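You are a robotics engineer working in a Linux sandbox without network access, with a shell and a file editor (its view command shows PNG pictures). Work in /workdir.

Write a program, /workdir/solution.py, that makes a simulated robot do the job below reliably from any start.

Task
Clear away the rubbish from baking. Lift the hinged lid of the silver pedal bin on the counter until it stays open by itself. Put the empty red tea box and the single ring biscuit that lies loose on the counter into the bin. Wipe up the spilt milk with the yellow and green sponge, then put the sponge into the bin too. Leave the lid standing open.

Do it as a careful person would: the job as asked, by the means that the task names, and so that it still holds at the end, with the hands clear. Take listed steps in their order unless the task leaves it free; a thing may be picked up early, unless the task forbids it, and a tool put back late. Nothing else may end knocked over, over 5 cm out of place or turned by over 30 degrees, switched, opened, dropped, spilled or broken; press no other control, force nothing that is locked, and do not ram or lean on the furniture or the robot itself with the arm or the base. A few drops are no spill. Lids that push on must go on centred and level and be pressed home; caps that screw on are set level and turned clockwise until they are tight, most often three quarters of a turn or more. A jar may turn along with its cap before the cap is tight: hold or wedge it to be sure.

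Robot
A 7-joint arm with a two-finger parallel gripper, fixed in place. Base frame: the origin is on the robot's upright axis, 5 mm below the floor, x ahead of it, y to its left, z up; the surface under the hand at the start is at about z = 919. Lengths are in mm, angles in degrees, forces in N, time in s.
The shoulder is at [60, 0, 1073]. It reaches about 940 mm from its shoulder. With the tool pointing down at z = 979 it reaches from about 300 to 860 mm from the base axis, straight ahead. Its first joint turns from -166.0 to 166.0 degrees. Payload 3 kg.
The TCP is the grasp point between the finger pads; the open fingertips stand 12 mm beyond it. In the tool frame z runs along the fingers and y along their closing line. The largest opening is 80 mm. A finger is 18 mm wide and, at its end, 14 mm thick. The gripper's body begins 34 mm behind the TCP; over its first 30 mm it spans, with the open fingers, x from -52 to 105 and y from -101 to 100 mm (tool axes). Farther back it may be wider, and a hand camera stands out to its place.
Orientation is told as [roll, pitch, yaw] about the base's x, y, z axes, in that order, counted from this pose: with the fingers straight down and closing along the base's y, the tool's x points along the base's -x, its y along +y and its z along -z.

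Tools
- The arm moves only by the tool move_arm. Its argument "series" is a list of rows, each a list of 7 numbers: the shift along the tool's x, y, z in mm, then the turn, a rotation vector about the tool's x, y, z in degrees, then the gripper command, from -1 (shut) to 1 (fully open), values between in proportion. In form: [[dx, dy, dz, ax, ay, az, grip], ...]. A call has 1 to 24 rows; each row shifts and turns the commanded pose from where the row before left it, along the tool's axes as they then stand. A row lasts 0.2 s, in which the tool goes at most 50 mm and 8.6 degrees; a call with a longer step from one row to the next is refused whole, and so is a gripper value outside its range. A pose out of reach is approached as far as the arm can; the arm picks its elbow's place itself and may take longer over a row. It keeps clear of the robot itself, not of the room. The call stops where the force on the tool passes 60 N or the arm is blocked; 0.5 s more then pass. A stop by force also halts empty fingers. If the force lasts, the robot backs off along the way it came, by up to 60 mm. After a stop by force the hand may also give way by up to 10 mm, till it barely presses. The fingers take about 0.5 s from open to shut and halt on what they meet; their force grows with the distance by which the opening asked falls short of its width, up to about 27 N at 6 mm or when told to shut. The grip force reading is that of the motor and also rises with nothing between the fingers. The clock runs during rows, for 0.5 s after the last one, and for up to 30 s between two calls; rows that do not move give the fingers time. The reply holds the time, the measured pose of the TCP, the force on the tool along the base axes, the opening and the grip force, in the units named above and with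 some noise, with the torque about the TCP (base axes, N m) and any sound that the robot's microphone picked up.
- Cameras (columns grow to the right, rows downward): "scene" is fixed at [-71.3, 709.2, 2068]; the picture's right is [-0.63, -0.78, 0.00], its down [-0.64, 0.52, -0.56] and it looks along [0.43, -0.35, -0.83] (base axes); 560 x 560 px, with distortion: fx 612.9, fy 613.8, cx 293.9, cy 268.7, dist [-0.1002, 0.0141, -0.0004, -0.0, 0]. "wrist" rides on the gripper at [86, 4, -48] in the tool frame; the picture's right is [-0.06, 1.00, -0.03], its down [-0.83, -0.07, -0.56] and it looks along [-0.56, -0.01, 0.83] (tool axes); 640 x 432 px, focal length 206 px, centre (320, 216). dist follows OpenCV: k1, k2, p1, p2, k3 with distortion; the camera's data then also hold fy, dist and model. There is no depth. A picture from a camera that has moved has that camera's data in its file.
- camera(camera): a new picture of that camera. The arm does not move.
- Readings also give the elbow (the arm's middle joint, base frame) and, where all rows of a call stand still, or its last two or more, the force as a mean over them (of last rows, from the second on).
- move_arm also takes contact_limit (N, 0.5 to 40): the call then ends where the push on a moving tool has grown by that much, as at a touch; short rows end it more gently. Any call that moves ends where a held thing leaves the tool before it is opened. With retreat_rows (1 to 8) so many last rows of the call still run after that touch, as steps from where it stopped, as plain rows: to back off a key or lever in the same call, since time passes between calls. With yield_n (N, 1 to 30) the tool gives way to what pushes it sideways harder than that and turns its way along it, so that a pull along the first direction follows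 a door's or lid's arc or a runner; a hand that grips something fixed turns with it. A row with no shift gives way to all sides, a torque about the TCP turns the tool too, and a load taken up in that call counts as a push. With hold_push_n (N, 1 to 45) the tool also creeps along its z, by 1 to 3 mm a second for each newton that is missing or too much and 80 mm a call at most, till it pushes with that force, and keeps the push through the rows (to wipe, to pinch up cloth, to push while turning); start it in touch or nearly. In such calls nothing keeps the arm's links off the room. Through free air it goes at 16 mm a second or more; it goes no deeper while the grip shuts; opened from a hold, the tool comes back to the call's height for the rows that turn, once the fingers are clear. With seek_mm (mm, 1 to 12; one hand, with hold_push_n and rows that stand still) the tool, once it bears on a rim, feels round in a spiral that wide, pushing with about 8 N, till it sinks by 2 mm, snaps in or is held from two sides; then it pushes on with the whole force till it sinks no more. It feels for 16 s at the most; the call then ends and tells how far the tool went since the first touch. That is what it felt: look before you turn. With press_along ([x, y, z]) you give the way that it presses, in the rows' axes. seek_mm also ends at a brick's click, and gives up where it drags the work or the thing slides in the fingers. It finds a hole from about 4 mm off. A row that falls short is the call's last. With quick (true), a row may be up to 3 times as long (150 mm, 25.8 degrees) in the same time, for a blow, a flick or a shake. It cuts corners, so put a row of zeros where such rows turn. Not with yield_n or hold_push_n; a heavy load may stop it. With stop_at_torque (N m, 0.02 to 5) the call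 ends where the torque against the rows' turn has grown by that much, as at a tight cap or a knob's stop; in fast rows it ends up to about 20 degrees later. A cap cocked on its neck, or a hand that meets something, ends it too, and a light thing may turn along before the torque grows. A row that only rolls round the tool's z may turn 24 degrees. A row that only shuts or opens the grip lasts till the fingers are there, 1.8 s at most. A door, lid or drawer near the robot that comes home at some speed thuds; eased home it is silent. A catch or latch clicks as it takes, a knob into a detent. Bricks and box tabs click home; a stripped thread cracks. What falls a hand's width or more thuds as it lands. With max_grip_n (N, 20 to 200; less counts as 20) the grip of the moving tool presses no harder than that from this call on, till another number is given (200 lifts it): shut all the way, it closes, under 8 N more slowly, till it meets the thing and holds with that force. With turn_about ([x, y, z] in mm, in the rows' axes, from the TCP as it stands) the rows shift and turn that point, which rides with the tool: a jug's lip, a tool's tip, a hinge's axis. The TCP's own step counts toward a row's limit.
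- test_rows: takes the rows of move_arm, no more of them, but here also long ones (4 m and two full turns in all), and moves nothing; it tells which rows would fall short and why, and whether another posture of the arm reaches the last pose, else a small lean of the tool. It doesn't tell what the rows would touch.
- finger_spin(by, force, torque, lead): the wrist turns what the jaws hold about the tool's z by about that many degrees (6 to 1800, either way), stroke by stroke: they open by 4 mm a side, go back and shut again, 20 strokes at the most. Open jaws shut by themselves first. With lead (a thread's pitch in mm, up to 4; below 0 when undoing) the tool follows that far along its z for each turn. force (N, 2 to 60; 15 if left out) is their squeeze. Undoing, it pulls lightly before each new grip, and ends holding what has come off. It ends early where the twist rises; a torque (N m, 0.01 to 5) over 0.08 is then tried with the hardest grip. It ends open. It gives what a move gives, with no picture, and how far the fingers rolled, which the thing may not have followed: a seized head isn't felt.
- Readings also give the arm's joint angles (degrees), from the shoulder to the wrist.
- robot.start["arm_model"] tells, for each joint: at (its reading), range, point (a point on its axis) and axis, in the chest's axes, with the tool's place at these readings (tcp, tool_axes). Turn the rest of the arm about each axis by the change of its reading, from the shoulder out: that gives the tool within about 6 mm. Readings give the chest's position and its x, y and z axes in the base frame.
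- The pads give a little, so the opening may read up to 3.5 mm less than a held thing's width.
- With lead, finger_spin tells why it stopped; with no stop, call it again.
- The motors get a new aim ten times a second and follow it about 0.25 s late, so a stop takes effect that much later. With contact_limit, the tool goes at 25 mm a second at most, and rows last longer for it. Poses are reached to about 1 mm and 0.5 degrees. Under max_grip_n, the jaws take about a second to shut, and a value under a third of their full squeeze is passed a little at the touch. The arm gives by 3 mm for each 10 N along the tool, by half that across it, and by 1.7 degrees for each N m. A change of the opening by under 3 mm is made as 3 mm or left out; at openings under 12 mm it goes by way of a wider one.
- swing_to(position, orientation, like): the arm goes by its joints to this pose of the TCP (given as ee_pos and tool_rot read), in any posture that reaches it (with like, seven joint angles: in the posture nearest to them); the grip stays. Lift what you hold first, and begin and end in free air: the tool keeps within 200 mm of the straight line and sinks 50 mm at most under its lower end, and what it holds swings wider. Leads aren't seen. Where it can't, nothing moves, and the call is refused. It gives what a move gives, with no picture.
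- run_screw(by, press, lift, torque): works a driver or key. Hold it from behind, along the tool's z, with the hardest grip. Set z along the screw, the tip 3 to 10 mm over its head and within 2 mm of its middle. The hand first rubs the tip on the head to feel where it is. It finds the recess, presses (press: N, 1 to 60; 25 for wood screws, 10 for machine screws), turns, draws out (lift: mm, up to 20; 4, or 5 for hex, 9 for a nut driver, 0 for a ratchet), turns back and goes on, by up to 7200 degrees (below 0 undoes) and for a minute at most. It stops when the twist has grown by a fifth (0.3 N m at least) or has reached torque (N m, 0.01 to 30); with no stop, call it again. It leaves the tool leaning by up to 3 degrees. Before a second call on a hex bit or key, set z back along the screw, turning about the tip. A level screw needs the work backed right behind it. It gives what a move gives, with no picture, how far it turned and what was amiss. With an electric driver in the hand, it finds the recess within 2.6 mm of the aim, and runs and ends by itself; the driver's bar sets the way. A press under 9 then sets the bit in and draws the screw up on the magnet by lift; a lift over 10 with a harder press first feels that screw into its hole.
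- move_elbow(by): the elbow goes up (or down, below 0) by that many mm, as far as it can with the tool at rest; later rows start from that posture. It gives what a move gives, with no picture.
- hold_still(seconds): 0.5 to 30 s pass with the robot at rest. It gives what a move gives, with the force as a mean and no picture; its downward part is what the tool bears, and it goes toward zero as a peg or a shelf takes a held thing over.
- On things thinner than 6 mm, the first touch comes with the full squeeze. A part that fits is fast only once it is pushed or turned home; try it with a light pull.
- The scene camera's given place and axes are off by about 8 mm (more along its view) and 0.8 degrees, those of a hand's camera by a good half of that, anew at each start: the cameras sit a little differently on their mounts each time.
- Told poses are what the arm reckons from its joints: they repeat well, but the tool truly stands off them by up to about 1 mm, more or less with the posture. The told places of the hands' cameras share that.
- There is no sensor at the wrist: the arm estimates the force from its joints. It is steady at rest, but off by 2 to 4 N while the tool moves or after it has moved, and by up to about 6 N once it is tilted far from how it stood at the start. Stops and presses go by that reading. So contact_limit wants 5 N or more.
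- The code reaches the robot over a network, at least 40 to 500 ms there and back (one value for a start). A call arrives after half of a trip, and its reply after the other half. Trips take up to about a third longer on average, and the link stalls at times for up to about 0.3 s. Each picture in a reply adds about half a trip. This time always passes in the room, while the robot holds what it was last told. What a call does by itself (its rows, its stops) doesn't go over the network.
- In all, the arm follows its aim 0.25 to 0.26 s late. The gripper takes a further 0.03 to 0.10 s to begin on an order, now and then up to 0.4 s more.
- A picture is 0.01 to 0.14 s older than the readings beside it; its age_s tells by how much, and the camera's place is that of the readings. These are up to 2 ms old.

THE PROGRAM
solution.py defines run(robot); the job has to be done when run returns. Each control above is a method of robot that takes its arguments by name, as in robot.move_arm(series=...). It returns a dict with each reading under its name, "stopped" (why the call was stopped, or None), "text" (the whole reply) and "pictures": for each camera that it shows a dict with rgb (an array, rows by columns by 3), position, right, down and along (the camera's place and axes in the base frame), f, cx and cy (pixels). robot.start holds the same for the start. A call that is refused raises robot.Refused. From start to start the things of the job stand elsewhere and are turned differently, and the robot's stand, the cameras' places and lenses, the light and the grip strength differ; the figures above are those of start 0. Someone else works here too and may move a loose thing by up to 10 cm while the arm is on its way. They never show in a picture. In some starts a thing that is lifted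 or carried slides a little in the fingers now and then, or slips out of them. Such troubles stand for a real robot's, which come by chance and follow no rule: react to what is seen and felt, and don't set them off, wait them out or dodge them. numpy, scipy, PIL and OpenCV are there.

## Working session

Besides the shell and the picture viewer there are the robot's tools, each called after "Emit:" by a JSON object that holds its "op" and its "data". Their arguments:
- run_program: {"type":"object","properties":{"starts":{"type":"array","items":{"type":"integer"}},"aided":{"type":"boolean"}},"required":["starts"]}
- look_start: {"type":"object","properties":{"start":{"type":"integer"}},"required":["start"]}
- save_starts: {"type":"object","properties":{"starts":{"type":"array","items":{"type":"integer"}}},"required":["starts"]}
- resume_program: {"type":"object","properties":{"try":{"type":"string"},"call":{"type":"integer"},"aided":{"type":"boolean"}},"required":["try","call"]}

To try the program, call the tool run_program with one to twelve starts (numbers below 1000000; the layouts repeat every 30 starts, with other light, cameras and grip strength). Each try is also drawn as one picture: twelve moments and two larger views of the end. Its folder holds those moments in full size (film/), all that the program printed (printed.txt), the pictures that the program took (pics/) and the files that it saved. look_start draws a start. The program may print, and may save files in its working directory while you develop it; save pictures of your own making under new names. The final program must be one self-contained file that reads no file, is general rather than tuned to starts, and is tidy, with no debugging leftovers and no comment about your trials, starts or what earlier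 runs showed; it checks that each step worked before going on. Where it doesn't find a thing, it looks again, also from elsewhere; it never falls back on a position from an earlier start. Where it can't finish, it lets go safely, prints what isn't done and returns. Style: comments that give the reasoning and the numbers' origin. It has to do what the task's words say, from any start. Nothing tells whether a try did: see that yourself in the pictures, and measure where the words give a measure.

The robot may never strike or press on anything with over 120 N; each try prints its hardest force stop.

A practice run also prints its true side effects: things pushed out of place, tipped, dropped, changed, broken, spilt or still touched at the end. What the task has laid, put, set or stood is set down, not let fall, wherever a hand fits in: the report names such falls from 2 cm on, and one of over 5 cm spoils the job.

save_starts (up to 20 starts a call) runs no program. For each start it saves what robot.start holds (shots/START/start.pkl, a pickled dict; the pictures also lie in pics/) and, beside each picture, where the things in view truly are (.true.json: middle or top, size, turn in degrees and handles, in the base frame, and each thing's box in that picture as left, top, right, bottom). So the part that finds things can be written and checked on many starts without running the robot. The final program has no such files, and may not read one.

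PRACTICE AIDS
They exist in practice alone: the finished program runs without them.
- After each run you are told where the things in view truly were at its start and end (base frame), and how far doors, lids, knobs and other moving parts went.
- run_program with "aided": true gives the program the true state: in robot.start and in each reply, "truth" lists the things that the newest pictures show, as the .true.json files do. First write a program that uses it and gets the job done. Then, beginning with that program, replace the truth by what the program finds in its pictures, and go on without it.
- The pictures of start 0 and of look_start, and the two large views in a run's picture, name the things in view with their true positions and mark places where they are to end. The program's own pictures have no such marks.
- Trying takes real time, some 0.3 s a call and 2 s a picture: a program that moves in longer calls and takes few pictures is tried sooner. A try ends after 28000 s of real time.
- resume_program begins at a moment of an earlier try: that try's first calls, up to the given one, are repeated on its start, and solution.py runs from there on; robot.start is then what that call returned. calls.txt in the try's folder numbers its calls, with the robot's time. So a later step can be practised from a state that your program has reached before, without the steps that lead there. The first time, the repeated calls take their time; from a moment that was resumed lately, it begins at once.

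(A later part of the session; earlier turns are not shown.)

```bash
cd /workdir && cat src/10_base.py src/15_debug.py src/20_arm.py src/30_view.py
```

```text
import copy
import itertools
import time

import cv2
import numpy as np
from scipy import ndimage
from scipy.optimize import least_squares
from scipy.spatial.transform import Rotation

UP = np.array([0.0, 0.0, 1.0])
FLAT = np.array([1.0, 1.0, 0.0])
DOWN = np.diag([-1.0, 1.0, -1.0])   # the tool's axes at orientation [0, 0, 0]

# The robot, from its description.
NOMINAL_COUNTER = 919.0   # only a first guess: the height is measured
OPEN = 80.0               # widest opening
TIP = 12.0                # fingertips beyond the TCP
ROOMY = 80.0              # cost up to which a grip is taken: about 10 mm to spare
PALM = 34.0               # the gripper's body behind the TCP
STAND_OFF = 75.0          # from here the hand comes straight in to a grip

# The bin, measured in pictures; heights are above the counter.
BIN_RADIUS = 123.5        # over the dark ring at the rim, and the lid
BIN_WALL = 120.0
BIN_INSIDE = 115.0
BIN_RIM = 347.0
BIN_FLOOR = 24.0
HINGE = (126.0, 349.0)    # behind the middle, height
LID_TOP = 380.0
LID_STAYS = 76.0          # degrees from which the lid stands by itself
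TAB = (124.0, 145.0, 37.0, 353.0)     # from, to (before the middle), half width, top
PEDAL = (127.0, 175.0, 47.0, 44.0)


class Trouble(Exception):
    """A step did not work; the message tells what was seen or felt."""


class Hopeless(Trouble):
    """A step did not work, and beginning it again would not help."""


class Slipped(Trouble):
    """The thing in the hand is no longer there."""


# ----------------------------------------------------------------- geometry

def unit(v):
    v = np.asarray(v, float)
    return v / np.maximum(np.linalg.norm(v, axis=-1, keepdims=True), 1e-9)


def dot(a, b):
    return np.sum(a * b, axis=-1)


def flat_distance(a, b):
    return np.linalg.norm(np.asarray(a)[..., :2] - np.asarray(b)[..., :2], axis=-1)


def heading(degrees):
    a = np.radians(degrees)
    return np.stack([np.cos(a), np.sin(a), np.zeros_like(a)], axis=-1)


def bearing(v):
    return np.degrees(np.arctan2(v[..., 1], v[..., 0]))


def turn(axis, degrees):
    return Rotation.from_rotvec(unit(axis) * np.asarray(degrees)[..., None], degrees=True).as_matrix()


def tilt(degrees):
    """Rotations for rows of degrees about x and y."""
    return Rotation.from_rotvec(np.c_[degrees, np.zeros(len(degrees))], degrees=True).as_matrix()


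def turn_between(a, b):
    """Rotation vector, in degrees about the axes of a, that takes a to b."""
    return Rotation.from_matrix(np.swapaxes(a, -1, -2) @ b).as_rotvec(degrees=True)


def angle_about(axis, a, b):
    return np.degrees(np.arctan2(dot(axis, np.cross(a, b)), dot(a, b)))


def attitude(yaw, lean=0.0, toward=None):
    """Tool axes: fingers down at this yaw, their tips then swung toward a bearing."""
    toward = yaw if toward is None else toward
    return turn(heading(toward - 90.0), lean) @ turn(UP, yaw) @ DOWN


def lattice(*axes):
    return np.array(list(itertools.product(*axes)), float)


def box_distance(half, *offsets):
    """Distance from a box of these half sizes, given the offsets from its middle."""
    beyond = [np.abs(offset) - size for offset, size in zip(offsets, half)]
    return np.sqrt(sum(np.maximum(b, 0) ** 2 for b in beyond)) + np.minimum(np.max(beyond, axis=0), 0)


import builtins
def LOG(*a):
    if __name__ == 'cur':
        builtins.print(*a)
    else:
        with open('log.txt', 'a') as f:
            builtins.print(*a, file=f)


def print(*a):
    LOG(*a)
    if __name__ != 'cur' and not a[0].startswith('done') and a[0] not in SAID and len(SAID) < 4:
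        SAID.add(a[0])
        builtins.print(*a)
SAID = set()


def DEBUG(*a):
    LOG('  #', *[np.round(x, 2).tolist() if isinstance(x, (np.ndarray, float, np.floating)) and np.asarray(x).dtype != np.float32 else (np.round(np.asarray(x, float), 2).tolist() if isinstance(x, (np.ndarray, np.floating)) else x) for x in a])



def DEBUG_REPLY(reply):
    extra = [l[:110] for l in reply['text'].split('\n')[9:] if not l.startswith(('chest', 'joints all', 'elbow', 'stops so'))]
    if extra:
        LOG('  !', reply['time'], reply['ee_pos'], reply['gripper_width'], extra)


import pickle
TRUTH = {}
COUNT = [0]


def DEBUG_VIEW(pilot, reply, view):
    TRUTH.update({x['name']: x for x in reply.get('truth') or []})
    m = pilot.mount
    COUNT[0] += 1
    P = dict(reply['pictures']['wrist'])
    P.update(tcp=pilot.arm.place, R=pilot.arm.axes, width=pilot.arm.width, truth=dict(TRUTH), mount=(m.shift, m.twist, m.counter, m.white),
             load=pilot.load and vars(pilot.load), bin=pilot.room.bin and vars(pilot.room.bin), things={k: vars(v) for k, v in pilot.room.things.items()})
    pickle.dump(P, open(f'v{COUNT[0]:03d}.pkl', 'wb'))
    note = ''
    if pilot.load is not None:
        t = TRUTH.get({'biscuit': 'ring biscuit'}.get(pilot.load.name, pilot.load.name))
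        if t:
            note = ('load off', ((np.array(t['centre']) - pilot.arm.place) @ pilot.arm.axes - pilot.load.centre).round(1).tolist(), t.get('tilt'), pilot.arm.width, pilot.arm.reply['grasp_force'])
    DEBUG(f'view {COUNT[0]}', pilot.arm.reply['time'], pilot.arm.reply['joint angles'], *note)


def DEBUG_LOOK(pilot):
    pilot.look()


def DEBUG_THING(name, thing):
    t = TRUTH.get({'biscuit': 'ring biscuit'}.get(name, name))
    if t:
        DEBUG('ERR', name, *(['none; true', t['centre']] if thing is None else [thing.centre - t['centre'], thing.size - t['size'] if 'size' in t else '', thing.upright, t.get('tilt')]))


def DEBUG_BIN(b):
    t = TRUTH.get('pedal bin')
    if t:
        DEBUG('ERR bin', b.foot - [*t['centre'][:2], t['foot_top_z'][0]], (b.facing - t['yaw']) % 180 - 90)


# ------------------------------------------------------------------ the arm

class Body:
    """Reach and shape of the arm with its elbow on top, for many poses at once.

    The controller keeps the arm off itself but not off the room, so every way
    is first tried on this model.
    """

    def __init__(self, start):
        model = start["arm_model"]
        point, axis = np.array(model["point"]), np.array(model["axis"])
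        self.shoulder = point[1] + start["chest position"]
        upper, fore = point[3] - point[1], point[4] - point[3]
        self.upper, self.fore = np.linalg.norm(upper), np.linalg.norm(fore)
        # Both links are cranked: they stand at an angle to their own axes.
        self.upper_crank = angle_about(axis[3], axis[2], upper)
        self.fore_crank = angle_about(axis[3], fore, axis[4])
        hand = np.array(model["tcp"]) - point[5]
        self.hand_length = hand @ axis[6]
        self.hand_offset = np.linalg.norm(hand - self.hand_length * axis[6])
        self.range = np.array(model["range"], float)
        self.range[0] = -125, 125   # farther round, the arm meets the post at the robot's back
        picture = start["pictures"]["wrist"]
        tcp, axes = pose_of(start)
        self.camera = axes.T @ (picture["position"] - tcp)
        # Balls (x, y, z, radius) in the tool frame: the palm, the flange with
        # its plug, the box on the palm's back, the camera and its stalk.
        self.hand = np.vstack([
            lattice([-8, 8], np.linspace(-89, 89, 9), [-46], [13]),
            lattice([-12, 12], np.linspace(-86, 86, 7), [-68, -90], [18]),
            lattice([0], [0], [-125, -165, -205, -245], [47]),
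            [[0, -62, -122, 27], [-36, 0, -70, 24], [55, 0, -85, 18],
             [*(self.camera + [5, 0, -8]), 17]]])

    def _links(self, azimuth, lift, bend):
        """Elbow, wrist and forearm axis for angles of joints 1, 2 and 4."""
        def along(angle):
            angle = np.radians(angle)[:, None]
            return heading(azimuth) * np.sin(angle) + UP * np.cos(angle)
        elbow = self.shoulder + self.upper * along(lift + self.upper_crank)
        wrist = elbow + self.fore * along(lift + bend - self.fore_crank)
        return elbow, wrist, along(lift + bend)

    def solve(self, places, axes):
        """Joint angles for tool poses, and the reserve (mm or degrees) to their limits."""
        pointing = axes[:, :, 2]
        flange = places - self.hand_length * pointing - self.shoulder
        forearm = unit(flange * FLAT) + UP * np.maximum(dot(pointing, unit(flange * FLAT)), 0)[:, None]
        # The wrist lies beside the tool's axis, on the side that the forearm
        # comes from; each depends on the other, so they are found in turns.
        for _ in range(10):
            side = unit(forearm - dot(forearm, pointing)[:, None] * pointing)
            wrist = flange - self.hand_offset * side
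            span = np.linalg.norm(wrist, axis=1)
            cosine = (span ** 2 - self.upper ** 2 - self.fore ** 2) / (2 * self.upper * self.fore)
            fold = np.arccos(np.clip(cosine, -1, 1))
            rise = np.arctan2(self.fore * np.sin(fold), self.upper + self.fore * np.cos(fold))
            q1 = bearing(wrist)
            q2 = np.degrees(np.arccos(wrist[:, 2] / span) - rise) - self.upper_crank
            q4 = np.degrees(fold) + self.upper_crank + self.fore_crank
            forearm = unit(0.3 * forearm + self._links(q1, q2, q4)[2])
        pitch_axis = unit(np.cross(forearm, pointing))
        q5 = angle_about(forearm, heading(q1 + 90), pitch_axis)
        q6 = angle_about(pitch_axis, forearm, pointing)
        middle = self.range[6].mean()
        q7 = (angle_about(pointing, pitch_axis, axes[:, :, 1]) - middle + 180) % 360 - 180 + middle
        q = np.stack([q1, q2, 0 * q1, q4, q5, q6, q7], axis=1)
        to_stop = np.minimum(q - self.range[:, 0], self.range[:, 1] - q)
        # Joint 4 is judged by the span instead: close to the base the arm
        # swings its elbow aside, down to a span of 185. A wrist straighter
        # than 12 degrees lets the elbow wander.
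        reserve = np.min([np.delete(to_stop, 3, axis=1).min(axis=1) - 8, q6 - 12,
                          self.upper + self.fore - 6 - span, span - 185], axis=0)
        settled = np.abs(dot(pitch_axis, side)) < 0.02
        return q, np.where(settled, reserve, np.minimum(reserve, -1))

    def frames(self, q):
        """Tool places and axes, elbows, wrists and axes of joints 5 and 6."""
        def spin(v, axis, degrees):
            return Rotation.from_rotvec(axis * degrees[:, None], degrees=True).apply(v)
        elbow, wrist, forearm = self._links(q[:, 0], q[:, 1], q[:, 3])
        pitch_axis = spin(heading(q[:, 0] + 90), forearm, q[:, 4])
        pointing = spin(forearm, pitch_axis, q[:, 5])
        closing = spin(pitch_axis, pointing, q[:, 6])
        places = wrist + self.hand_offset * np.cross(pointing, pitch_axis) + self.hand_length * pointing
        axes = np.stack([np.cross(closing, pointing), closing, pointing], axis=2)
        return places, axes, elbow, wrist, forearm, pitch_axis

    def balls(self, q):
        """Centres and radii of balls that cover elbow, forearm and hand."""
        places, axes, elbow, wrist, forearm, pitch_axis = self.frames(q)
        # (back from the wrist, out along joint 6, radius): the forearm passes
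        # the wrist on one side and stands out 130 mm there.
        limb = np.array([[0, 0, 53], [0, 40, 54], [0, 82, 54], [50, 10, 50], [50, 70, 52],
                         [100, 10, 50], [100, 60, 52], [160, 35, 58], [220, 10, 60], [290, 0, 60]], float)
        on_limb = (wrist[:, None] - limb[:, :1] * forearm[:, None] + limb[:, 1:2] * pitch_axis[:, None])
        on_hand = places[:, None] + np.einsum("nij,mj->nmi", axes, self.hand[:, :3])
        return (np.concatenate([elbow[:, None], on_limb, on_hand], axis=1),
                np.concatenate([[105], limb[:, 2], self.hand[:, 3]]))


def pose_of(reply):
    axes = Rotation.from_euler("xyz", reply["tool_rot"], degrees=True).as_matrix() @ DOWN
    return np.array(reply["ee_pos"], float), axes


def finger_balls(opening):
    """Balls over both fingers in the tool frame; they thicken toward the palm."""
    return np.array([[0, side * (opening / 2 + out), z, radius] for side in (-1, 1)
                     for out, z, radius in ((7, 2, 11), (12, -18, 14))], float)


def straight(start, goals, step, angle=8.0):
    """Poses along straight lines through the goals, at most step mm and angle apart."""
    poses = []
    place, axes = start
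    for goal, goal_axes in goals:
        rotation = turn_between(axes, goal_axes)
        count = int(max(np.linalg.norm(goal - place) / step, np.linalg.norm(rotation) / angle)) + 1
        for share in np.arange(1, count + 1) / count:
            part = Rotation.from_rotvec(rotation * share, degrees=True).as_matrix()
            poses.append((place + (goal - place) * share, axes @ part))
        place, axes = goal, goal_axes
    return poses


def stacked(poses):
    return np.array([p for p, _ in poses], float), np.array([a for _, a in poses])


class Arm:
    """Moves the robot through absolute poses and keeps its latest readings."""

    def __init__(self, robot):
        self.robot = robot
        self.opening = float(robot.start["gripper_width"])
        self._read(robot.start)

    def _read(self, reply):
        self.reply = reply
        self.place, self.axes = self.pose = pose_of(reply)
        self.width = reply["gripper_width"]

    def _send(self, rows, **options):
        grip = float(np.clip(2 * self.opening / OPEN - 1, -1, 1))
        self._read(self.robot.move_arm(series=[[*map(float, row), grip] for row in rows], **options))
        DEBUG_REPLY(self.reply)
        if "left the tool" in (self.reply["stopped"] or ""):
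            raise Slipped("it slipped out of the fingers")

    def follow(self, goals, step=40.0, **options):
        """Go through the poses at step mm a row. False if stopped or short of them."""
        poses = [self.pose] + straight(self.pose, goals, step)
        rows = [[*axes.T @ (next_place - place), *turn_between(axes, next_axes)]
                for (place, axes), (next_place, next_axes) in zip(poses, poses[1:])]
        for first in range(0, len(rows), 24):
            self._send(rows[first:first + 24], **options)
            # A row out of reach is no stop: only the pose tells of it.
            aim, _ = poses[min(first + 24, len(rows))]
            if self.reply["stopped"] or np.linalg.norm(self.place - aim) > 12:
                if not self.reply["stopped"]: DEBUG('SHORT', aim, self.place, self.reply['joint angles'], self.reply['text'][-300:])
                return False
        return True

    def move(self, goals, step=40.0, **options):
        if not self.follow(goals, step, **options):
            raise Trouble(f"the arm did not get there ({self.reply['stopped'] or 'out of reach'})")

    def feel(self, goal):
        """Go slowly to the goal; False if something is in the way. The force is only an
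        estimate, off by up to 4 N, so a touch counts once a second go gets no farther."""
        for go in range(4):
            before = self.place
            if self.follow([goal], step=5, contact_limit=6):
                return True
            if go and np.linalg.norm(self.place - before) < 5:
                break
        return False

    def jaws(self, opening):
        """Open or shut, with the gentlest grip that the jaws have."""
        self.opening = opening
        self._send([[0] * 6] * 2, max_grip_n=20)

    def raise_elbow(self, height):
        """Bring the elbow back on top, as the model has it; turning lets it drift aside."""
        missing = height - self.reply["elbow"][2]
        if missing > 3:
            self._read(self.robot.move_elbow(by=float(missing)))

# ------------------------------------------------------------ the hand camera

class Mount:
    """How far the hand camera truly sits from its told place, and the counter's height.

    The counter's grain must fall on the same spots in all views; the shift,
    turn and height that make it so are found by least squares.
    """

    def __init__(self):
        self.shift, self.twist = np.zeros(3), np.zeros(3)
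        self.counter = NOMINAL_COUNTER
        self.white = np.ones(3, np.float32)

    def balance(self, views):
        """Take the colour cast from the palest things in sight that are not burnt out."""
        colours = np.vstack([view.rgb[view.open > 0][::7] for view in views])
        colours = colours[colours.max(axis=1) < 250]
        palest = np.median(colours[colours.min(axis=1) >= np.percentile(colours.min(axis=1), 97)], axis=0)
        self.white = palest / palest.mean()

    def calibrate(self, views, centre, half):
        for reach in (30, 10):   # mm by which views may disagree before and after a first fit
            pairs = self._matches(views, Plan(centre, half, 2.5), int(reach / 2.5))
            if sum(len(pixels) for _, _, pixels, _ in pairs) < 60:
                raise Trouble("too little of the counter's grain is seen to measure its height")

            def misfit(x):
                self.shift, self.twist, self.counter = x[:3], x[3:6], x[6]
                # As seen from 500 mm: a plane nearer the cameras is not to fit better for that alone.
                apart = np.concatenate([(a.onto(at_a, x[6]) - b.onto(at_b, x[6]))[:, :2].ravel()
                                        * 1000 / (a.place[2] + b.place[2] - 2 * x[6]) for a, b, at_a, at_b in pairs])
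                # Far misses count less. The told place is good to about 4 mm and
                # half a degree, the counter's nominal height to about 10 mm.
                return np.concatenate([apart / (1 + (apart / 0.7) ** 2) ** 0.3,
                                       x[:3] / 4, x[3:6] / 0.5, [(x[6] - NOMINAL_COUNTER) / 10]])
            misfit(least_squares(misfit, [*self.shift, *self.twist, self.counter],
                                 x_scale=[4, 4, 4, 0.5, 0.5, 0.5, 4]).x)

    def _matches(self, views, plan, reach, half=12):
        maps = [view.grain(plan) for view in views]
        rim = half + reach
        whole = [ndimage.minimum_filter(seen, 2 * rim + 1, mode="constant") for _, seen in maps]
        pairs = []
        for i, j in itertools.combinations(range(len(views)), 2):
            found = []
            for row, col in np.argwhere((whole[i] & whole[j])[::16, ::16]) * 16:
                patch = maps[i][0][row - half:row + half + 1, col - half:col + half + 1]
                window = maps[j][0][row - rim:row + rim + 1, col - rim:col + rim + 1]
                likeness = cv2.matchTemplate(window, patch, cv2.TM_CCOEFF_NORMED)
                _, best, _, (u, v) = cv2.minMaxLoc(likeness)
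                if best < 0.55 or not (0 < u < 2 * reach and 0 < v < 2 * reach):
                    continue
                fine = peak_offset(likeness[v, u - 1:u + 2]), peak_offset(likeness[v - 1:v + 2, u])
                # An edge matches all along itself; grain matches in one place.
                likeness[max(v - 3, 0):v + 4, max(u - 3, 0):u + 4] = 0
                if likeness.max() < 0.75 * best:
                    found.append([col, row, col + u - reach + fine[0], row + v - reach + fine[1]])
            if len(found) >= 5:
                found = np.array(found)
                pairs.append((views[i], views[j], views[i].project(plan.place(found[:, :2], self.counter)),
                              views[j].project(plan.place(found[:, 2:], self.counter))))
        return pairs


def peak_offset(three):
    """Top of the parabola through three samples, from the middle one."""
    return 0.5 * (three[0] - three[2]) / min(three[0] - 2 * three[1] + three[2], -1e-6)


def blur(image, sigma):
    return cv2.GaussianBlur(np.asarray(image, np.float32), (0, 0), sigma)


def sample(image, pixels):
    """Values of an image at (column, row) places in an array of any shape; 0 outside."""
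    flat = np.asarray(pixels, np.float32).reshape(-1, 2)
    table = np.resize(flat, (len(flat) // 256 + 1, 256, 2))
    values = cv2.remap(image, table, None, cv2.INTER_LINEAR)
    return values.reshape(-1, *image.shape[2:])[:len(flat)].reshape(*np.shape(pixels)[:-1], *image.shape[2:])


class Plan:
    """A square grid seen from above: columns run along x, rows along y."""

    def __init__(self, centre, half, cell):
        self.cell = cell
        self.corner = np.asarray(centre, float)[:2] - half
        self.size = int(2 * half / cell) + 1

    def place(self, cells, z):
        xy = self.corner + np.asarray(cells, float) * self.cell
        return np.concatenate([xy, np.full(xy.shape[:-1] + (1,), z)], axis=-1)

    def cells(self, places):
        return (np.asarray(places)[..., :2] - self.corner) / self.cell

    def places(self, z):
        return self.place(np.dstack(np.meshgrid(range(self.size), range(self.size))), z)


class View:
    """One picture of the hand camera, with the hand itself masked out."""

    def __init__(self, picture, mount, pose, opening):
        self.rgb = picture["rgb"].astype(np.float32)
        self.mount, self.pose = mount, pose
        self.told_place = np.array(picture["position"], float)
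        told_axes = np.array([picture["right"], picture["down"], picture["along"]], float).T
        self.told_axes = Rotation.from_matrix(told_axes).as_matrix()
        self.focal, self.middle = picture["f"], np.array([picture["cx"], picture["cy"]])
        self.open = np.ones(self.rgb.shape[:2], np.float32)
        self._cache = {}
        place, axes = pose
        self.hide(place + lattice([-30, 25], [-105, 105], [-33]) @ axes.T)
        self.open[int(self.project(place + axes @ [-30, 0, -33])[1]):] = 0
        for side in (-1, 1):
            finger = np.vstack([lattice([-12, 12], [-3, 17], [TIP + 3]), lattice([-14, 14], [-3, 31], [-45])])
            self.hide(place + (finger + [0, opening / 2, 0]) * [1, side, 1] @ axes.T)

    @property
    def place(self):
        return self.told_place + self.told_axes @ self.mount.shift

    @property
    def axes(self):
        return self.told_axes @ Rotation.from_rotvec(self.mount.twist, degrees=True).as_matrix()

    def project(self, places):
        seen = (places - self.place) @ self.axes
        return self.middle + self.focal * seen[..., :2] / np.maximum(seen[..., 2:], 1.0)

    def rays(self, pixels):
        xy = (np.asarray(pixels, float) - self.middle) / self.focal
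        return np.concatenate([xy, np.ones(xy.shape[:-1] + (1,))], axis=-1) @ self.axes.T

    def onto(self, pixels, z):
        """Where the rays through these pixels meet the level plane at z."""
        rays, place = self.rays(pixels), self.place
        return place + rays * (z - place[2]) / np.minimum(rays[..., 2:], -1e-3)

    def outline(self, places):
        """Mask of the pixels that the convex body with these corners covers."""
        mask = np.zeros(self.open.shape, np.uint8)
        ahead = (places - self.place) @ self.axes[:, 2] > 5
        if ahead.sum() >= 3:
            cv2.fillConvexPoly(mask, cv2.convexHull(self.project(places[ahead]).round().astype(np.int32)), 1)
        return mask > 0

    def hide(self, places):
        self.open[self.outline(places)] = 0

    def without(self, *bodies):
        """A copy of the view in which these convex bodies are masked out."""
        view = copy.copy(self)
        view.open = self.open.copy()
        for corners in bodies:
            view.hide(corners)
        return view

    def through(self, window):
        """A copy of the view that shows only what lies behind this window."""
        view = copy.copy(self)
        view.open = self.open * self.outline(window)
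        return view

    def colours(self, pixels):
        return sample(self.rgb, pixels) / self.mount.white

    def tint(self, rule):
        """The picture rated from 0 to 1 by a colour rule."""
        if rule not in self._cache:
            self._cache[rule] = rule(blur(self.rgb, 0.7) / self.mount.white)
        return self._cache[rule]

    def from_above(self, plan, height=0.0):
        """The picture laid on a level plane, and where it shows that plane well."""
        places = plan.places(self.mount.counter + height)
        pixels = self.project(places)
        # Flatter than about 27 degrees, a pixel smears over too long a strip.
        steep = flat_distance(places, self.place) < 2 * (self.place[2] - places[..., 2])
        return self.colours(pixels), (sample(self.open, pixels) > 0.99) & steep

    def grain(self, plan):
        """The counter's fine pattern from above, free of lighting and of strong edges."""
        rgb, seen = self.from_above(plan)
        shade = np.log(rgb.mean(axis=2) + 10)
        fine = blur(shade, 0.8) - blur(shade, 3)
        return fine / np.sqrt(blur(fine ** 2, 3) + 1e-4), seen

    def slopes(self, sigma):
        """Change of log colour along columns and along rows, per blur width."""
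        if sigma not in self._cache:
            soft = np.log(blur(self.rgb, sigma) + 15)
            self._cache[sigma] = [cv2.Sobel(soft, -1, dx, 1 - dx) * (sigma + 0.7) / 8 for dx in (1, 0)]
        return self._cache[sigma]

    def edges(self, places, directions, sigma, hues=None):
        """For points on a model's edges: how clearly (0 to 1) the picture has an edge
        running that way there, and whether the point is in sight. Where hues (weights
        of red, green and blue) are not zero, that hue must lie to the edge's left."""
        pixels = self.project(places)
        run = unit(self.project(places + directions) - pixels).astype(np.float32)
        dx, dy = (sample(slope, pixels) for slope in self.slopes(sigma))
        across = dx * run[..., 1:] - dy * run[..., :1]
        along = dx * run[..., :1] + dy * run[..., 1:]
        strength = np.linalg.norm(across, axis=-1) - 2 * np.linalg.norm(along, axis=-1)
        if hues is not None:
            strength = np.where(hues.any(axis=-1), dot(across, hues) - 2 * np.abs(dot(along, hues)), strength)
        strength = np.maximum(strength, 0)
        seen = sample(self.open, pixels)
        return seen * strength / (strength + 0.15), seen


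def climb(score, start, steps, rounds):
    """Search uphill from start; score takes rows of parameters. Steps halve each round."""
    best, steps = np.array(start, float), np.array(steps, float)
    eye = np.eye(len(best))
    ways = [sign * row for row in eye for sign in (-2, -1, 1, 2)]
    ways += [a * eye[i] + b * eye[j] for i, j in itertools.combinations(range(len(best)), 2)
             for a in (-1, 1) for b in (-1, 1)]
    ways = np.array([0 * best] + ways)
    for _ in range(rounds):
        for _ in range(8):
            values = score(best + ways * steps)
            choice = int(np.argmax(values))
            best = best + ways[choice] * steps
            if choice == 0:
                break
        steps = steps / 2
    return best, values[choice]
```

```bash
cd /workdir && cat src/40_bin.py src/45_things.py
```

```text
# --------------------------------------------------------- finding bin and bowl

class Bin:
    """The pedal bin: foot is the middle of its base, back points from tab to hinge."""

    def __init__(self, foot, facing, lid=0.0):
        self.foot, self.facing, self.lid = foot, facing, lid
        self.back = heading(facing)
        self.pose = foot, turn(UP, facing)
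        self.hinge = foot + HINGE[0] * self.back + HINGE[1] * UP

    def along_lid(self, degrees):
        """Direction from the hinge to the tab with the lid open so far."""
        angle = np.radians(np.asarray(degrees, float))[..., None]
        return -self.back * np.cos(angle) + UP * np.sin(angle)

    def corners(self):
        ring = (BIN_RADIUS + 6) * heading(np.arange(0.0, 360, 15))
        return self.foot + np.vstack([ring + h * UP for h in np.linspace(0, LID_TOP - 10, 6)])

    def _local(self, points):
        return np.moveaxis((points - self.foot) @ turn(UP, self.facing), -1, 0)

    def distance(self, points):
        """Distance from the hollow body and the pedal."""
        back, side, up = self._local(points)
        wall = box_distance([(BIN_RADIUS - BIN_INSIDE) / 2, BIN_RIM],
                            np.hypot(back, side) - (BIN_RADIUS + BIN_INSIDE) / 2, up)
        inner, outer, half, top = PEDAL
        return np.minimum(wall, box_distance([(outer - inner) / 2, half, top], back + (outer + inner) / 2, side, up))

    def lid_distance(self, points):
        """Distance from the lid, taken as a thick disc, and from its tab."""
        back, side, up = self._local(points - self.hinge + self.foot)
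        cos, sin, _ = heading(self.lid)
        out, over = up * sin - back * cos - HINGE[0], up * cos + back * sin
        thick = (LID_TOP - HINGE[1]) / 2
        inner, outer, half, _ = TAB
        return np.minimum(box_distance([BIN_RADIUS, thick], np.hypot(out, side), over - thick),
                          box_distance([(outer - inner) / 2, half, 4], out - (outer + inner) / 2, side, over))


def ring_edges(view, centres, radius, sigma, side=0):
    """Edge clearness round level circles; side 1 keeps the near part, -1 the far part."""
    out = heading(np.arange(0.0, 360, 7.5))
    places = centres[:, None] + np.reshape(radius, (-1, 1, 1)) * out
    clear, seen = view.edges(places, np.cross(UP, out), sigma)
    keep = side * dot(view.place - places, out) >= 0
    return clear * keep, seen * keep


def plate_edges(view, feet, facings, plate, sigma):
    """Edge clearness along the front and both ends of the tab or the pedal."""
    inner, outer, half, top = plate
    front, across = -heading(facings)[:, None], heading(facings + 90)[:, None]
    spots = np.vstack([lattice([outer], np.linspace(9 - half, half - 9, 8), [0], [1]),
                       lattice(np.linspace(inner, outer - 7, 6), [-half, half], [1], [0])]).T[:, :, None]
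    return view.edges(feet[:, None] + top * UP + spots[0] * front + spots[1] * across,
                      spots[2] * front + spots[3] * across, sigma)


def mean_clearness(parts, at_least):
    """Mean over the edge points in sight; fewer than at_least count as missing edges."""
    clear = sum(c.sum(axis=1) for c, _ in parts)
    return clear / np.maximum(sum(s.sum(axis=1) for _, s in parts), at_least)


def bin_score(views, rows, sigma, shut):
    """How well the pictures show a bin at rows of (x, y): its rings and its flanks."""
    feet = np.c_[rows[:, :2], np.full(len(rows), views[0].mount.counter)]
    # (radius, height, side): the lower edge of the dark ring, the top of the
    # dark base, and either the lid's edge or the mouth.
    rings = [(BIN_RADIUS, BIN_RIM - 10, 1), (BIN_WALL, 22, 1)]
    if shut:
        rings += [(BIN_RADIUS, BIN_RIM + 2, 1), (BIN_RADIUS, BIN_RIM + 9, -1)]
    else:
        rings += [(BIN_INSIDE, BIN_RIM - 1, 0), (BIN_RADIUS, BIN_RIM - 2, -1)]
    parts = []
    for view in views:
        parts += [ring_edges(view, feet + height * UP, radius, sigma, side) for radius, height, side in rings]
        to_camera = (view.place - feet) * FLAT
        graze = np.degrees(np.arccos(np.minimum(BIN_WALL / np.linalg.norm(to_camera, axis=1), 1)))
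        for side in (-1, 1):
            flank = feet + BIN_WALL * heading(bearing(to_camera) + side * graze)
            parts.append(view.edges(flank[:, None] + np.linspace(30, 320, 12)[:, None] * UP, UP, sigma))
    return mean_clearness(parts, 40 * len(views))


def best_fit(score, rows, steps, tries=4):
    """Try all rows on blurred edges, then climb from the best few on sharp ones."""
    values = score(rows, 2.5)
    fits = []
    for _ in range(tries):
        guess = rows[np.argmax(values)]
        values[flat_distance(rows, guess) < 8 * steps[0]] = 0
        fits.append(climb(lambda near: score(near, 1.0), guess, steps, 4))
    return max(fits, key=lambda fit: fit[1])


def find_bin(views, spots, last=None):
    """The bin, sought at these (x, y), or None. Its lid stands as it last did, at first shut."""
    shut = last is None or last.lid == 0
    xy, clearness = best_fit(lambda rows, sigma: bin_score(views, rows, sigma, shut), spots, [5, 5])
    foot = np.array([*xy, views[0].mount.counter])
    # Tab and pedal tell which way it faces; from behind they would not be in reach.
    facings = bearing(foot) + np.arange(-90, 90, 0.5) if shut else last.facing + np.arange(-25, 25, 0.5)
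    feet = np.tile(foot, (len(facings), 1))
    values = mean_clearness([plate_edges(view, feet, facings, plate, 1.0) for view in views
                             for plate in ((TAB, PEDAL) if shut else (PEDAL,))], 10 * len(views))
    DEBUG('bin', xy, clearness, values.max())
    if clearness < (0.2 if last is None else 0.3):
        return None
    return Bin(foot, facings[np.argmax(ndimage.gaussian_filter1d(values, 1.5))], 0.0 if shut else last.lid)


def find_lid(view, bin_):
    """The lid's angle. It rests only shut or nearly upright; then the mouth is dark."""
    mouth = bin_.foot + 0.8 * BIN_INSIDE * heading(np.arange(0.0, 360, 20)) + BIN_RIM * UP
    shade = view.rgb.mean(axis=2)
    inside = shade[view.through(mouth).open > 0]
    if len(inside) < 500:
        raise Trouble("the top of the bin is not in sight")
    DEBUG('mouth', np.median(inside), np.median(shade))
    if np.median(inside) > 0.5 * np.median(shade):
        return 0.0
    angles = np.arange(65.0, 100)
    along, across = bin_.along_lid(angles)[:, None], np.cross(UP, bin_.back)
    cos, sin, _ = heading(np.arange(-160.0, 161, 5)).T[:, :, None]
    places = bin_.hinge + HINGE[0] * along + BIN_RADIUS * (cos * along + sin * across)
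    values = mean_clearness([view.edges(places, cos * across - sin * along, 1.5)], 25)
    DEBUG('lid', angles[np.argmax(values)], values.max(), values[::5])
    return angles[np.argmax(values)] if values.max() > 0.3 else max(bin_.lid, LID_STAYS)


def find_bowl(views, spots):
    """Middle and radius of the glass bowl's rim, the one thing in the way that
    has no colour of its own; None if no such ring is seen. It is about 255 mm
    wide and 100 mm high, with a lip 15 mm broad."""
    counter = views[0].mount.counter

    def score(rows, sigma):
        centres = np.c_[rows[:, :2], counter + 0.78 * rows[:, 2]]
        return mean_clearness([ring_edges(view, centres, rows[:, 2] - inward, sigma)
                               for view in views for inward in (0, 15)], 50 * len(views))
    best, clearness = best_fit(lambda rows, sigma: score(rows, 0.7 * sigma),
                               np.c_[spots, np.full(len(spots), 128)], [5, 5, 3])
    DEBUG('bowl', best, clearness)
    return best if clearness > 0.15 else None


# ------------------------------------------------- finding rubbish and milk

def log_ratio(rgb, first, second):
    return np.log((rgb[..., first] + 5) / (rgb[..., second] + 5))


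def redness(rgb):
    """The box's print is over twice as red as green or blue; red granite stays under that."""
    return np.clip((np.minimum(log_ratio(rgb, 0, 1), log_ratio(rgb, 0, 2)) - 0.6) / 0.25, 0, 1)


def greenness(rgb):
    """The scourer's green lies about 0.55 over its red and 0.4 over its blue (log)."""
    return np.clip((np.minimum(log_ratio(rgb, 1, 0), 1.5 * log_ratio(rgb, 1, 2)) - 0.15) / 0.15, 0, 1)


def greyness(rgb):
    """The box's labels and lining have no hue. In shadow they count less, being like the bin's inside."""
    hue = np.log((rgb.max(axis=-1) + 15) / (rgb.min(axis=-1) + 15))
    return np.clip((0.38 - hue) / 0.15, 0, 1) * np.clip((rgb.mean(axis=-1) - 45) / 25, 0.5, 1)


def yellowness(rgb):
    """The foam's green lies about 0.55 over its blue and 0.12 under its red (log)."""
    return np.clip(np.minimum(log_ratio(rgb, 1, 2) - 0.39, 0.2 - np.abs(log_ratio(rgb, 0, 1) - 0.12)) / 0.1, 0, 1)


def foaminess(rgb):
    """Some stone is as yellow as the foam, but not as bright."""
    return yellowness(rgb) * (rgb[..., 1] > 1.25 * np.median(rgb[..., 1]))


class Thing:
    """A piece of rubbish as found: its middle, its own axes and its size along them."""

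    def __init__(self, name, centre, axes, size):
        self.name, self.centre, self.axes, self.size = name, centre, axes, size
        self.upright = int(np.argmax(np.abs(axes[2])))
        self.up = axes[:, self.upright] * np.sign(axes[2, self.upright])
        self.aslant = self.up[2] < 0.9999
        self.height = size[self.upright]
        self.top = centre + self.up * self.height / 2

    def corners(self, margin=0.0):
        return self.centre + lattice(*[[-1, 1]] * 3) * (self.size / 2 + margin) @ self.axes.T

    def distance(self, points):
        return box_distance(self.size / 2, *np.moveaxis((points - self.centre) @ self.axes, -1, 0))

    def lies_as(self, other):
        """Whether it lies as the other does, within what two views of it may differ by."""
        return (other is not None and np.linalg.norm(self.centre - other.centre) < 11
                and np.abs(dot(self.axes.T, other.axes.T)).min() > np.cos(np.radians(7)))

    def balls(self):
        """Small balls all along its edges."""
        edge = lattice(np.linspace(-1, 1, 7), [-1, 1], [-1, 1])
        points = np.vstack([np.roll(edge, axis, axis=1) for axis in range(3)]) * (self.size / 2 - 3)
        return np.c_[self.centre + points @ self.axes.T, np.full(len(points), 5)]

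    def held_from(self, pose):
        """The thing in the frame of a tool at this pose."""
        place, axes = pose
        return Thing(self.name, (self.centre - place) @ axes, axes.T @ self.axes, self.size)

    def seen_from(self, pose):
        """The held thing in the room, with the tool at this pose."""
        place, axes = pose
        return Thing(self.name, place + axes @ self.centre, axes @ self.axes, self.size)


class Looks:
    """What a block looks like, as points on its faces and edges, in shares of its half sizes.

    profile gives a corner of each of its level sections, from the foot up. Faces
    whose middles lie within the heights band have its telling colour, which hue
    and the first rule rate; the second rule rates the rest, and the ends' label.
    The third finds the block when it has fallen over.
    """

    def __init__(self, size, profile, band, hue, rules, label=None):
        self.size, self.hue = np.array(size, float), np.array(hue, np.float32)
        self.rule, self.other_rule, self.fallen_rule = rules
        rings = np.array(profile, float)[:, None] * [[1, 1, 1], [-1, 1, 1], [-1, -1, 1], [1, -1, 1]]
        faces = [rings[0, ::-1], rings[-1]] + [np.array([low[i - 1], low[i], high[i], high[i - 1]])
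                                               for low, high in zip(rings, rings[1:]) for i in range(4)]
        coloured = [band[0] < face[:, 2].mean() < band[1] for face in faces]
        u, v = lattice(*[np.arange(0.125, 1, 0.25)] * 2).T
        self.spots = np.vstack([np.c_[(1 - u) * (1 - v), u * (1 - v), u * v, (1 - u) * v] @ face for face in faces])
        self.areas = np.repeat([self._area(face) / len(u) for face in faces], len(u), axis=0)
        self.coloured = np.repeat(coloured, len(u))
        # For each edge, taken either way: normal and colour of what lies to its left.
        left = {edge: (unit(self._area(face)), tinted)
                for face, tinted in zip(faces, coloured) for edge in self._edges(face)}
        if label is not None:
            self.coloured &= (np.abs(self.spots[:, 0]) < 0.9) | (self.spots[:, 2] > np.max(label, axis=0)[2])
            for face in (np.array(label), np.array(label) * [-1, -1, 1]):
                for a, b in self._edges(face):
                    left[a, b], left[b, a] = ((unit(self._area(face)), tinted) for tinted in (False, True))
        marks = []
        for a, b in (edge for edge in left if edge[0] < edge[1]):
            run = np.subtract(b, a) * self.size / 2
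            marks += [(point, unit(run), *left[a, b], *left[b, a])
                      for point in np.linspace(a, b, int(np.linalg.norm(run) / 14) + 3)[1:-1]]
        self.marks, self.runs, *self.beside = map(np.array, zip(*marks))

    @staticmethod
    def _edges(face):
        return zip(map(tuple, np.roll(face, 1, axis=0)), map(tuple, face))

    def _area(self, face):
        """The face's area as a vector that points outward."""
        a, b, c, d = face * self.size / 2
        return np.cross(c - a, d - b) / 2


BOX, BISCUIT, SPONGE = "tea box", "biscuit", "sponge"
# Shapes as measured in close pictures. The box bulges a little and is open:
# its top third is flaps that lean inward. The sponge's top quarter is the scourer.
LOOKS = {
    BOX: Looks([140, 66, 78], [[0.98, 0.93, -1], [0.98, 0.95, 0.24], [0.915, 0.78, 1.02]], (-2, 0.9),
               [2, -1.3, -0.7], (redness, greyness, redness),
               label=[[0.98, -0.84, -0.98], [0.98, 0.84, -0.98], [0.98, 0.84, 0.17], [0.98, -0.84, 0.17]]),
    SPONGE: Looks([91, 61, 32], [[1, 1, -1], [1, 1, 0.5], [1, 1, 1]], (0.5, 2), [-2, 2, 0],
                  (greenness, yellowness, foaminess)),
}
# As they lie at first, then as they may after a fall: on a side, upside down, on an end.
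RESTS = [turn(axis, degrees).round() for axis, degrees in
         ((UP, 0), ([1, 0, 0], 90), ([1, 0, 0], 180), ([0, 1, 0], -90))]


def block_frames(looks, rest, rows, base):
    """Middles, axes and half sizes for rows of (x, y, yaw, length, height) and, if
    given, the tilts about x and y. The lowest corner is on the level base."""
    axes = turn(UP, rows[:, 2]) @ rest
    if rows.shape[1] > 5:
        axes = tilt(rows[:, 5:]) @ axes
    half = rows[:, [3, 3, 4]] * looks.size / looks.size[[0, 0, 2]] / 2
    return np.c_[rows[:, :2], base + dot(half, np.abs(axes[:, 2]))][:, None], axes, half[:, None]


def colour_score(views, looks, centres, axes, half):
    """Area in the pictures that has the block's colour where these blocks would
    show it, less a share of what disagrees; in units of a block's largest face."""
    places = centres + (looks.spots * half) @ np.swapaxes(axes, 1, 2)
    total, sights = 0.0, 0.0
    for view in views:
        pixels = view.project(places)
        seen, tint = sample(view.open, pixels), sample(view.tint(looks.rule), pixels)
        other = sample(view.tint(looks.other_rule), pixels)
        shown = seen * np.maximum(dot(unit(view.place - places) @ axes, looks.areas), 0)
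        total = total + np.sum(shown * np.where(looks.coloured, tint - 0.25, 0.5 * (other - 0.25 - tint)), axis=1)
        sights = sights + seen.mean(axis=1)
    growth = np.prod(2 * half[:, 0] / looks.size, axis=1) ** (2 / 3)
    return growth * total / np.maximum(sights, min(len(views), 2)) / (looks.size.prod() / looks.size.min())


def edge_score(views, looks, centres, axes, half, sigma):
    """Mean clearness of the blocks' outlines, and of the borders in sight between their colours."""
    places = centres + (looks.marks * half) @ np.swapaxes(axes, 1, 2)
    directions = looks.runs @ np.swapaxes(axes, 1, 2)
    left_normals, left_coloured, right_normals, right_coloured = looks.beside
    parts = []
    for view in views:
        to_camera = (view.place - places) @ axes
        left, right = dot(to_camera, left_normals) > 0, dot(to_camera, right_normals) > 0
        side = (left & left_coloured).astype(np.float32) - (right & right_coloured)
        shows = (left ^ right) | (side != 0)
        clear, seen = view.edges(places, directions, sigma, side[..., None] * looks.hue)
        parts.append((clear * shows, seen * shows))
    return mean_clearness(parts, 30)


def colour_spots(views, rule, level):
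    """Where the larger patches of a colour lie, taken to be at this level."""
    spots = []
    for view in views:
        mask = cv2.morphologyEx((view.tint(rule) * view.open > 0.5).astype(np.uint8),
                                cv2.MORPH_CLOSE, np.ones((5, 5)))
        _, _, stats, middles = cv2.connectedComponentsWithStats(mask)
        for area, middle in zip(stats[1:, cv2.CC_STAT_AREA], middles[1:]):
            place = view.onto(middle, level)
            depth = (place - view.place) @ view.axes[:, 2]
            if area > 12 and np.linalg.norm(place - view.place) < 1100:
                spots.append((area * (depth / view.focal) ** 2, place))
    kept = []
    for area, place in sorted(spots, key=lambda spot: -spot[0]):
        if area > 250 and all(flat_distance(place, other) > 60 for other in kept):
            kept.append(place)
    return kept


def find_block(views, name, near, within, base, size=None, last=None, same_side_up=False, fallen=False):
    """The box or the sponge resting on the level base, or None.

    Its colours give the rough place and the way it lies, its edges the rest.
    Once it has fallen, it may lie aslant on something else.
    """
    looks = LOOKS[name]
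    # Sizes vary by some percent; once seen, they are known to about one.
    usual, spread = (looks.size, 0.05) if size is None else (size, 0.008)
    sizes = usual[[0, 2]]
    steps = np.array([4, 4, 4, *sizes * spread / 2, 4, 4])

    def by_colour(rest, rows):
        return colour_score(views, looks, *block_frames(looks, rest, rows, base))

    def score(rest, rows, sigma):
        oddness = np.sum(((rows[:, 3:5] / sizes - 1) / spread) ** 2, axis=1)
        return (edge_score(views, looks, *block_frames(looks, rest, rows, base), sigma)
                + 0.6 * by_colour(rest, rows) - 0.003 * oddness - (flat_distance(rows, near) > within))

    def fit(rest, row):
        row, _ = climb(lambda rows: score(rest, rows, 2.0), row, steps[:len(row)], 2)
        row, value = climb(lambda rows: score(rest, rows, 1.0), row, steps[:len(row)] / [4, 4, 4, 2, 2, 4, 4][:len(row)], 2)
        centres, axes, half = block_frames(looks, rest, row[None], base)
        thing = Thing(name, centres[0, 0], axes[0], 2 * half[0, 0])
        # Seen square on, one way to lie looks much like another: in doubt it is level and has not moved.
        value += 0.08 * thing.lies_as(last) - 0.06 * thing.aslant
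        return value * (by_colour(rest, row[None])[0] > 0.05), thing, rest, row

    # From straight above, the open box shows no red: also start from where it was last.
    fits = [fit(last.axes, [*last.centre[:2], 0, *sizes])] if last else []
    for rest in RESTS:
        # Either block looks the same after half a turn about its height.
        if same_side_up and np.abs(last.axes[2, :2]) @ np.abs(rest[2, :2]) + last.axes[2, 2] * rest[2, 2] < 0.7:
            continue
        rule = looks.rule if rest is RESTS[0] else looks.fallen_rule
        spots = [spot for spot in colour_spots(views, rule, base + 0.7 * usual @ np.abs(rest[2]))
                 if flat_distance(spot, near) < within + 40][:3]
        around = lattice(*[range(-48, 49, 12)] * 2, range(0, 180 if rest[2, 2] else 360, 20), *sizes[:, None])
        rows = np.vstack([around + [*spot[:2], 0, 0, 0] for spot in spots or [near]])
        rows = rows[np.argsort(-by_colour(rest, rows))[:150]]
        fits += [fit(rest, row) for row in rows[np.argsort(-score(rest, rows, 3.0))[:3]]]
    for _, _, rest, row in sorted(fits, key=lambda found: -found[0])[:3 * fallen]:
        rows = [*row, 0, 0] + lattice(*[range(-16, 17, 8)] * 2, (-8, 0, 8), [0], [0], *[range(-24, 25, 8)] * 2)
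        fits += [fit(rest, row) for row in rows[np.argsort(-score(rest, rows, 2.0))[:2]]]
    value, thing, _, _ = max(fits, key=lambda found: found[0])
    DEBUG(name, value, np.array([max([0] + [f[0] for f in fits if f[1].upright == r and not f[1].aslant]) for r in (2, 1, 0)]), thing.up)
    # In as small a patch as the bin's dark floor, there is little to mistake for it.
    return thing if value > (0.35 if within > BIN_INSIDE else 0.2) else None


def ring_colour_score(views, rows, base):
    """How much rows of (x, y, radius) look like an even tan ring that stands out
    from its surroundings on all sides and has a hole."""
    out = heading(np.arange(0.0, 360, 30))
    radius = rows[:, 2, None, None]
    feet = np.c_[rows[:, :2], np.full(len(rows), base)][:, None]
    places = np.concatenate([feet + radius * (0.66 * out + 0.45 * UP), feet + radius * (1.3 * out + 0.34 * UP),
                             feet + radius * 0.4 * UP], axis=1)
    total, sights = 0.0, 0.0
    for view in views:
        pixels = view.project(places)
        steep = flat_distance(feet[:, 0], view.place) < 1.5 * (view.place[2] - base)
        seen = (sample(view.open, pixels[:, :12]).min(axis=1) > 0.9) & steep
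        shade = np.log(view.colours(pixels) + 15)
        ring, around, hole = shade[:, :12], shade[:, 12:24], shade[:, 24]
        mean = ring.mean(axis=1)
        # Tan: red about 0.2 over green, green about 0.38 over blue (log).
        off_tan = np.hypot(1.5 * (mean[:, 0] - mean[:, 1] - 0.2), mean[:, 1] - mean[:, 2] - 0.38)
        # Paler than the stone, or, where glare whitens the stone, yellower.
        step = ring - around
        stands_out = np.sort(np.maximum(step.mean(axis=2), step[..., 0] - step[..., 2]), axis=1)[:, 2]
        hollow = np.abs(mean - hole).max(axis=1)
        value = (np.minimum(stands_out, 0.5) + 0.5 * np.minimum(hollow, 0.5)
                 - ring.std(axis=1).mean(axis=1) - 2 * np.maximum(off_tan - 0.15, 0))
        total, sights = total + seen * value, sights + seen
    return total / np.maximum(sights, min(len(views), 2))


def ring_edge_score(views, rows, base, sigma):
    """Mean clearness of the ring's outline, which each ray grazes beside its core circle."""
    out = heading(np.arange(0.0, 360, 12))
    tangent, radius = np.cross(UP, out), rows[:, 2, None, None]
    core = np.c_[rows[:, :2], np.full(len(rows), base)][:, None] + radius * (0.66 * out + 0.34 * UP)
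    return mean_clearness([view.edges(core + 0.34 * radius * unit(np.cross(tangent, view.place - core)),
                                      tangent, sigma) for view in views], 25)


def find_ring(views, near, within, base, allowed=None):
    """The ring biscuit lying flat on the level base, or None.
    It is a torus about 48 mm across and a third as thick."""
    rows = lattice(*[np.arange(-within, within + 1, 6)] * 2, [24]) + [*near[:2], 0]
    if allowed is not None:
        rows = rows[allowed(rows)]
    if not len(rows):
        return None
    values = ring_colour_score(views, rows, base)

    def score(close):
        return (ring_edge_score(views, close, base, 1.0) + ring_colour_score(views, close, base)
                - 0.01 * np.maximum(np.abs(close[:, 2] - 24) - 3, 0) ** 2)
    fits = []
    for _ in range(4):
        guess = rows[np.argmax(values)]
        values[flat_distance(rows, guess) < 30] = -1
        fits.append(climb(score, guess, [2, 2, 1], 3))
    row, value = max(fits, key=lambda fit: fit[1])
    DEBUG('ring', row, np.array([f[1] for f in fits]))
    if value < 0.6:
        return None
    return Thing(BISCUIT, np.array([*row[:2], base + 0.34 * row[2]]), np.eye(3), row[2] * np.array([2, 2, 0.68]))


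class Counter:
    """The worktop from above: where its grain shows bare, and its outline."""

    def __init__(self, views, centre, things=()):
        self.plan = plan = Plan(centre, 1000, 2.5)
        maps = [view.grain(plan) for view in views]
        # Only what lies in the counter's plane shows the same grain in two views.
        alike, sights = 0.0, 0.0
        for (a, seen_a), (b, seen_b) in itertools.combinations(maps, 2):
            both = seen_a & seen_b
            alike, sights = alike + a * b * both, sights + both
        level = blur(alike / np.maximum(sights, 2), 4) > 0.2
        # It is also bare under these things, and in the strip that they hide.
        for thing in things:
            level |= thing.distance(plan.places(thing.centre[2])) < 0.7 * thing.height
        labels, _ = ndimage.label(cv2.morphologyEx(level.astype(np.uint8), cv2.MORPH_OPEN, disc(14)))
        self.bare = labels == 1 + np.argmax(np.bincount(labels.ravel(), minlength=2)[1:])
        top = np.zeros(labels.shape, np.uint8)
        cv2.fillConvexPoly(top, cv2.convexHull(cv2.findNonZero(self.bare.astype(np.uint8))), 1)
        self._inside = plan.cell * (cv2.distanceTransform(top, cv2.DIST_L2, 5)
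                                    - cv2.distanceTransform(1 - top, cv2.DIST_L2, 5))
        self._bare_round = plan.cell * cv2.distanceTransform(self.bare.astype(np.uint8), cv2.DIST_L2, 5)
        self._bare_share = blur(self.bare, 40 / plan.cell)

    def bare_round(self, places):
        """How far the counter is bare on all sides."""
        return sample(self._bare_round, self.plan.cells(places))

    def amid_bare(self, places):
        return sample(self._bare_share, self.plan.cells(places)) > 0.15

    def inside(self, places):
        """Distance from the counter's edge; below 0 beyond it."""
        return sample(self._inside, self.plan.cells(places))


def disc(radius):
    return cv2.getStructuringElement(cv2.MORPH_ELLIPSE, (2 * radius + 1,) * 2)


def paleness(views, plan):
    """Blue over red (log) from above, and where it was seen: near 0 on milk, well
    below on the warm stone. Glare whitens the stone as well but moves with the
    camera, so each spot takes its value from the views that see it least pale."""
    layers = []
    for view in views:
        rgb, seen = view.from_above(plan)
        layers.append(np.where(seen, log_ratio(blur(rgb, 0.7), 2, 0), np.inf))
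    layers = np.sort(layers, axis=0)
    count = np.isfinite(layers).sum(axis=0)
    value = np.take_along_axis(layers, (count // 4)[None], axis=0)[0]
    return np.where(count > 0, value, -2).astype(np.float32), count


def find_milk(views, room, shoulder):
    """Places (1 per 2.5 mm cell) of the puddle: an even, pale patch in the counter's
    plane with stone all round it."""
    counter, plan = room.counter, room.counter.plan
    places = plan.places(views[0].mount.counter)
    pale, count = paleness(views, plan)
    stone = np.median(pale[counter.bare])
    usable = (count >= 2) & (counter.inside(places) > 0) & (flat_distance(places, shoulder) < 900)
    best, best_value = None, 0.0
    for share in (0.3, 0.45, 0.6):
        mask = cv2.morphologyEx(((pale > share * stone) & usable).astype(np.uint8), cv2.MORPH_OPEN, disc(2))
        number, labels, stats, _ = cv2.connectedComponentsWithStats(mask)
        for label in range(1, number):
            if not 1500 < stats[label, cv2.CC_STAT_AREA] * plan.cell ** 2 < 25000:
                continue
            patch = (labels == label).astype(np.uint8)
            core = cv2.erode(patch, disc(2)) > 0
            shore = cv2.dilate(patch, disc(4)) > cv2.dilate(patch, disc(2))
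            if (usable[shore].mean() < 0.7 or counter.amid_bare(places[shore]).mean() < 0.7
                    or np.median(room.distance(places[core], ["counter"])) < -20):
                continue
            value = (np.median(pale[core]) - np.percentile(pale[shore], 80) - 3 * pale[core].std()) / -stone
            if share == 0.45: DEBUG('milk', places[core].mean(axis=0), patch.sum() * 6.25, value, stone, np.median(pale[core]))
            if value > best_value:
                best, best_value = places[patch > 0], value
    return best if best_value > 0.2 else None


def find_traces(views, milk):
    """Places in and close round the puddle that every view still shows as pale as milk, or None."""
    plan = Plan(milk.mean(axis=0), 150, 2.5)
    places = plan.places(views[0].mount.counter)
    pale, count = paleness(views, plan)
    near = flat_distance(places[:, :, None], milk[::3]).min(axis=2) < 20
    if np.mean(count[near] > 0) < 0.8:
        return milk
    stone = np.median(pale[count > 0])
    left = cv2.morphologyEx(((pale > 0.35 * stone) & near).astype(np.uint8), cv2.MORPH_OPEN, np.ones((2, 2))) > 0
    DEBUG('traces', left.sum() * 6.25, stone, (count[near] > 0).mean(), (count[near] > 1).mean())
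    return places[left] if left.sum() * plan.cell ** 2 > 60 else None
```

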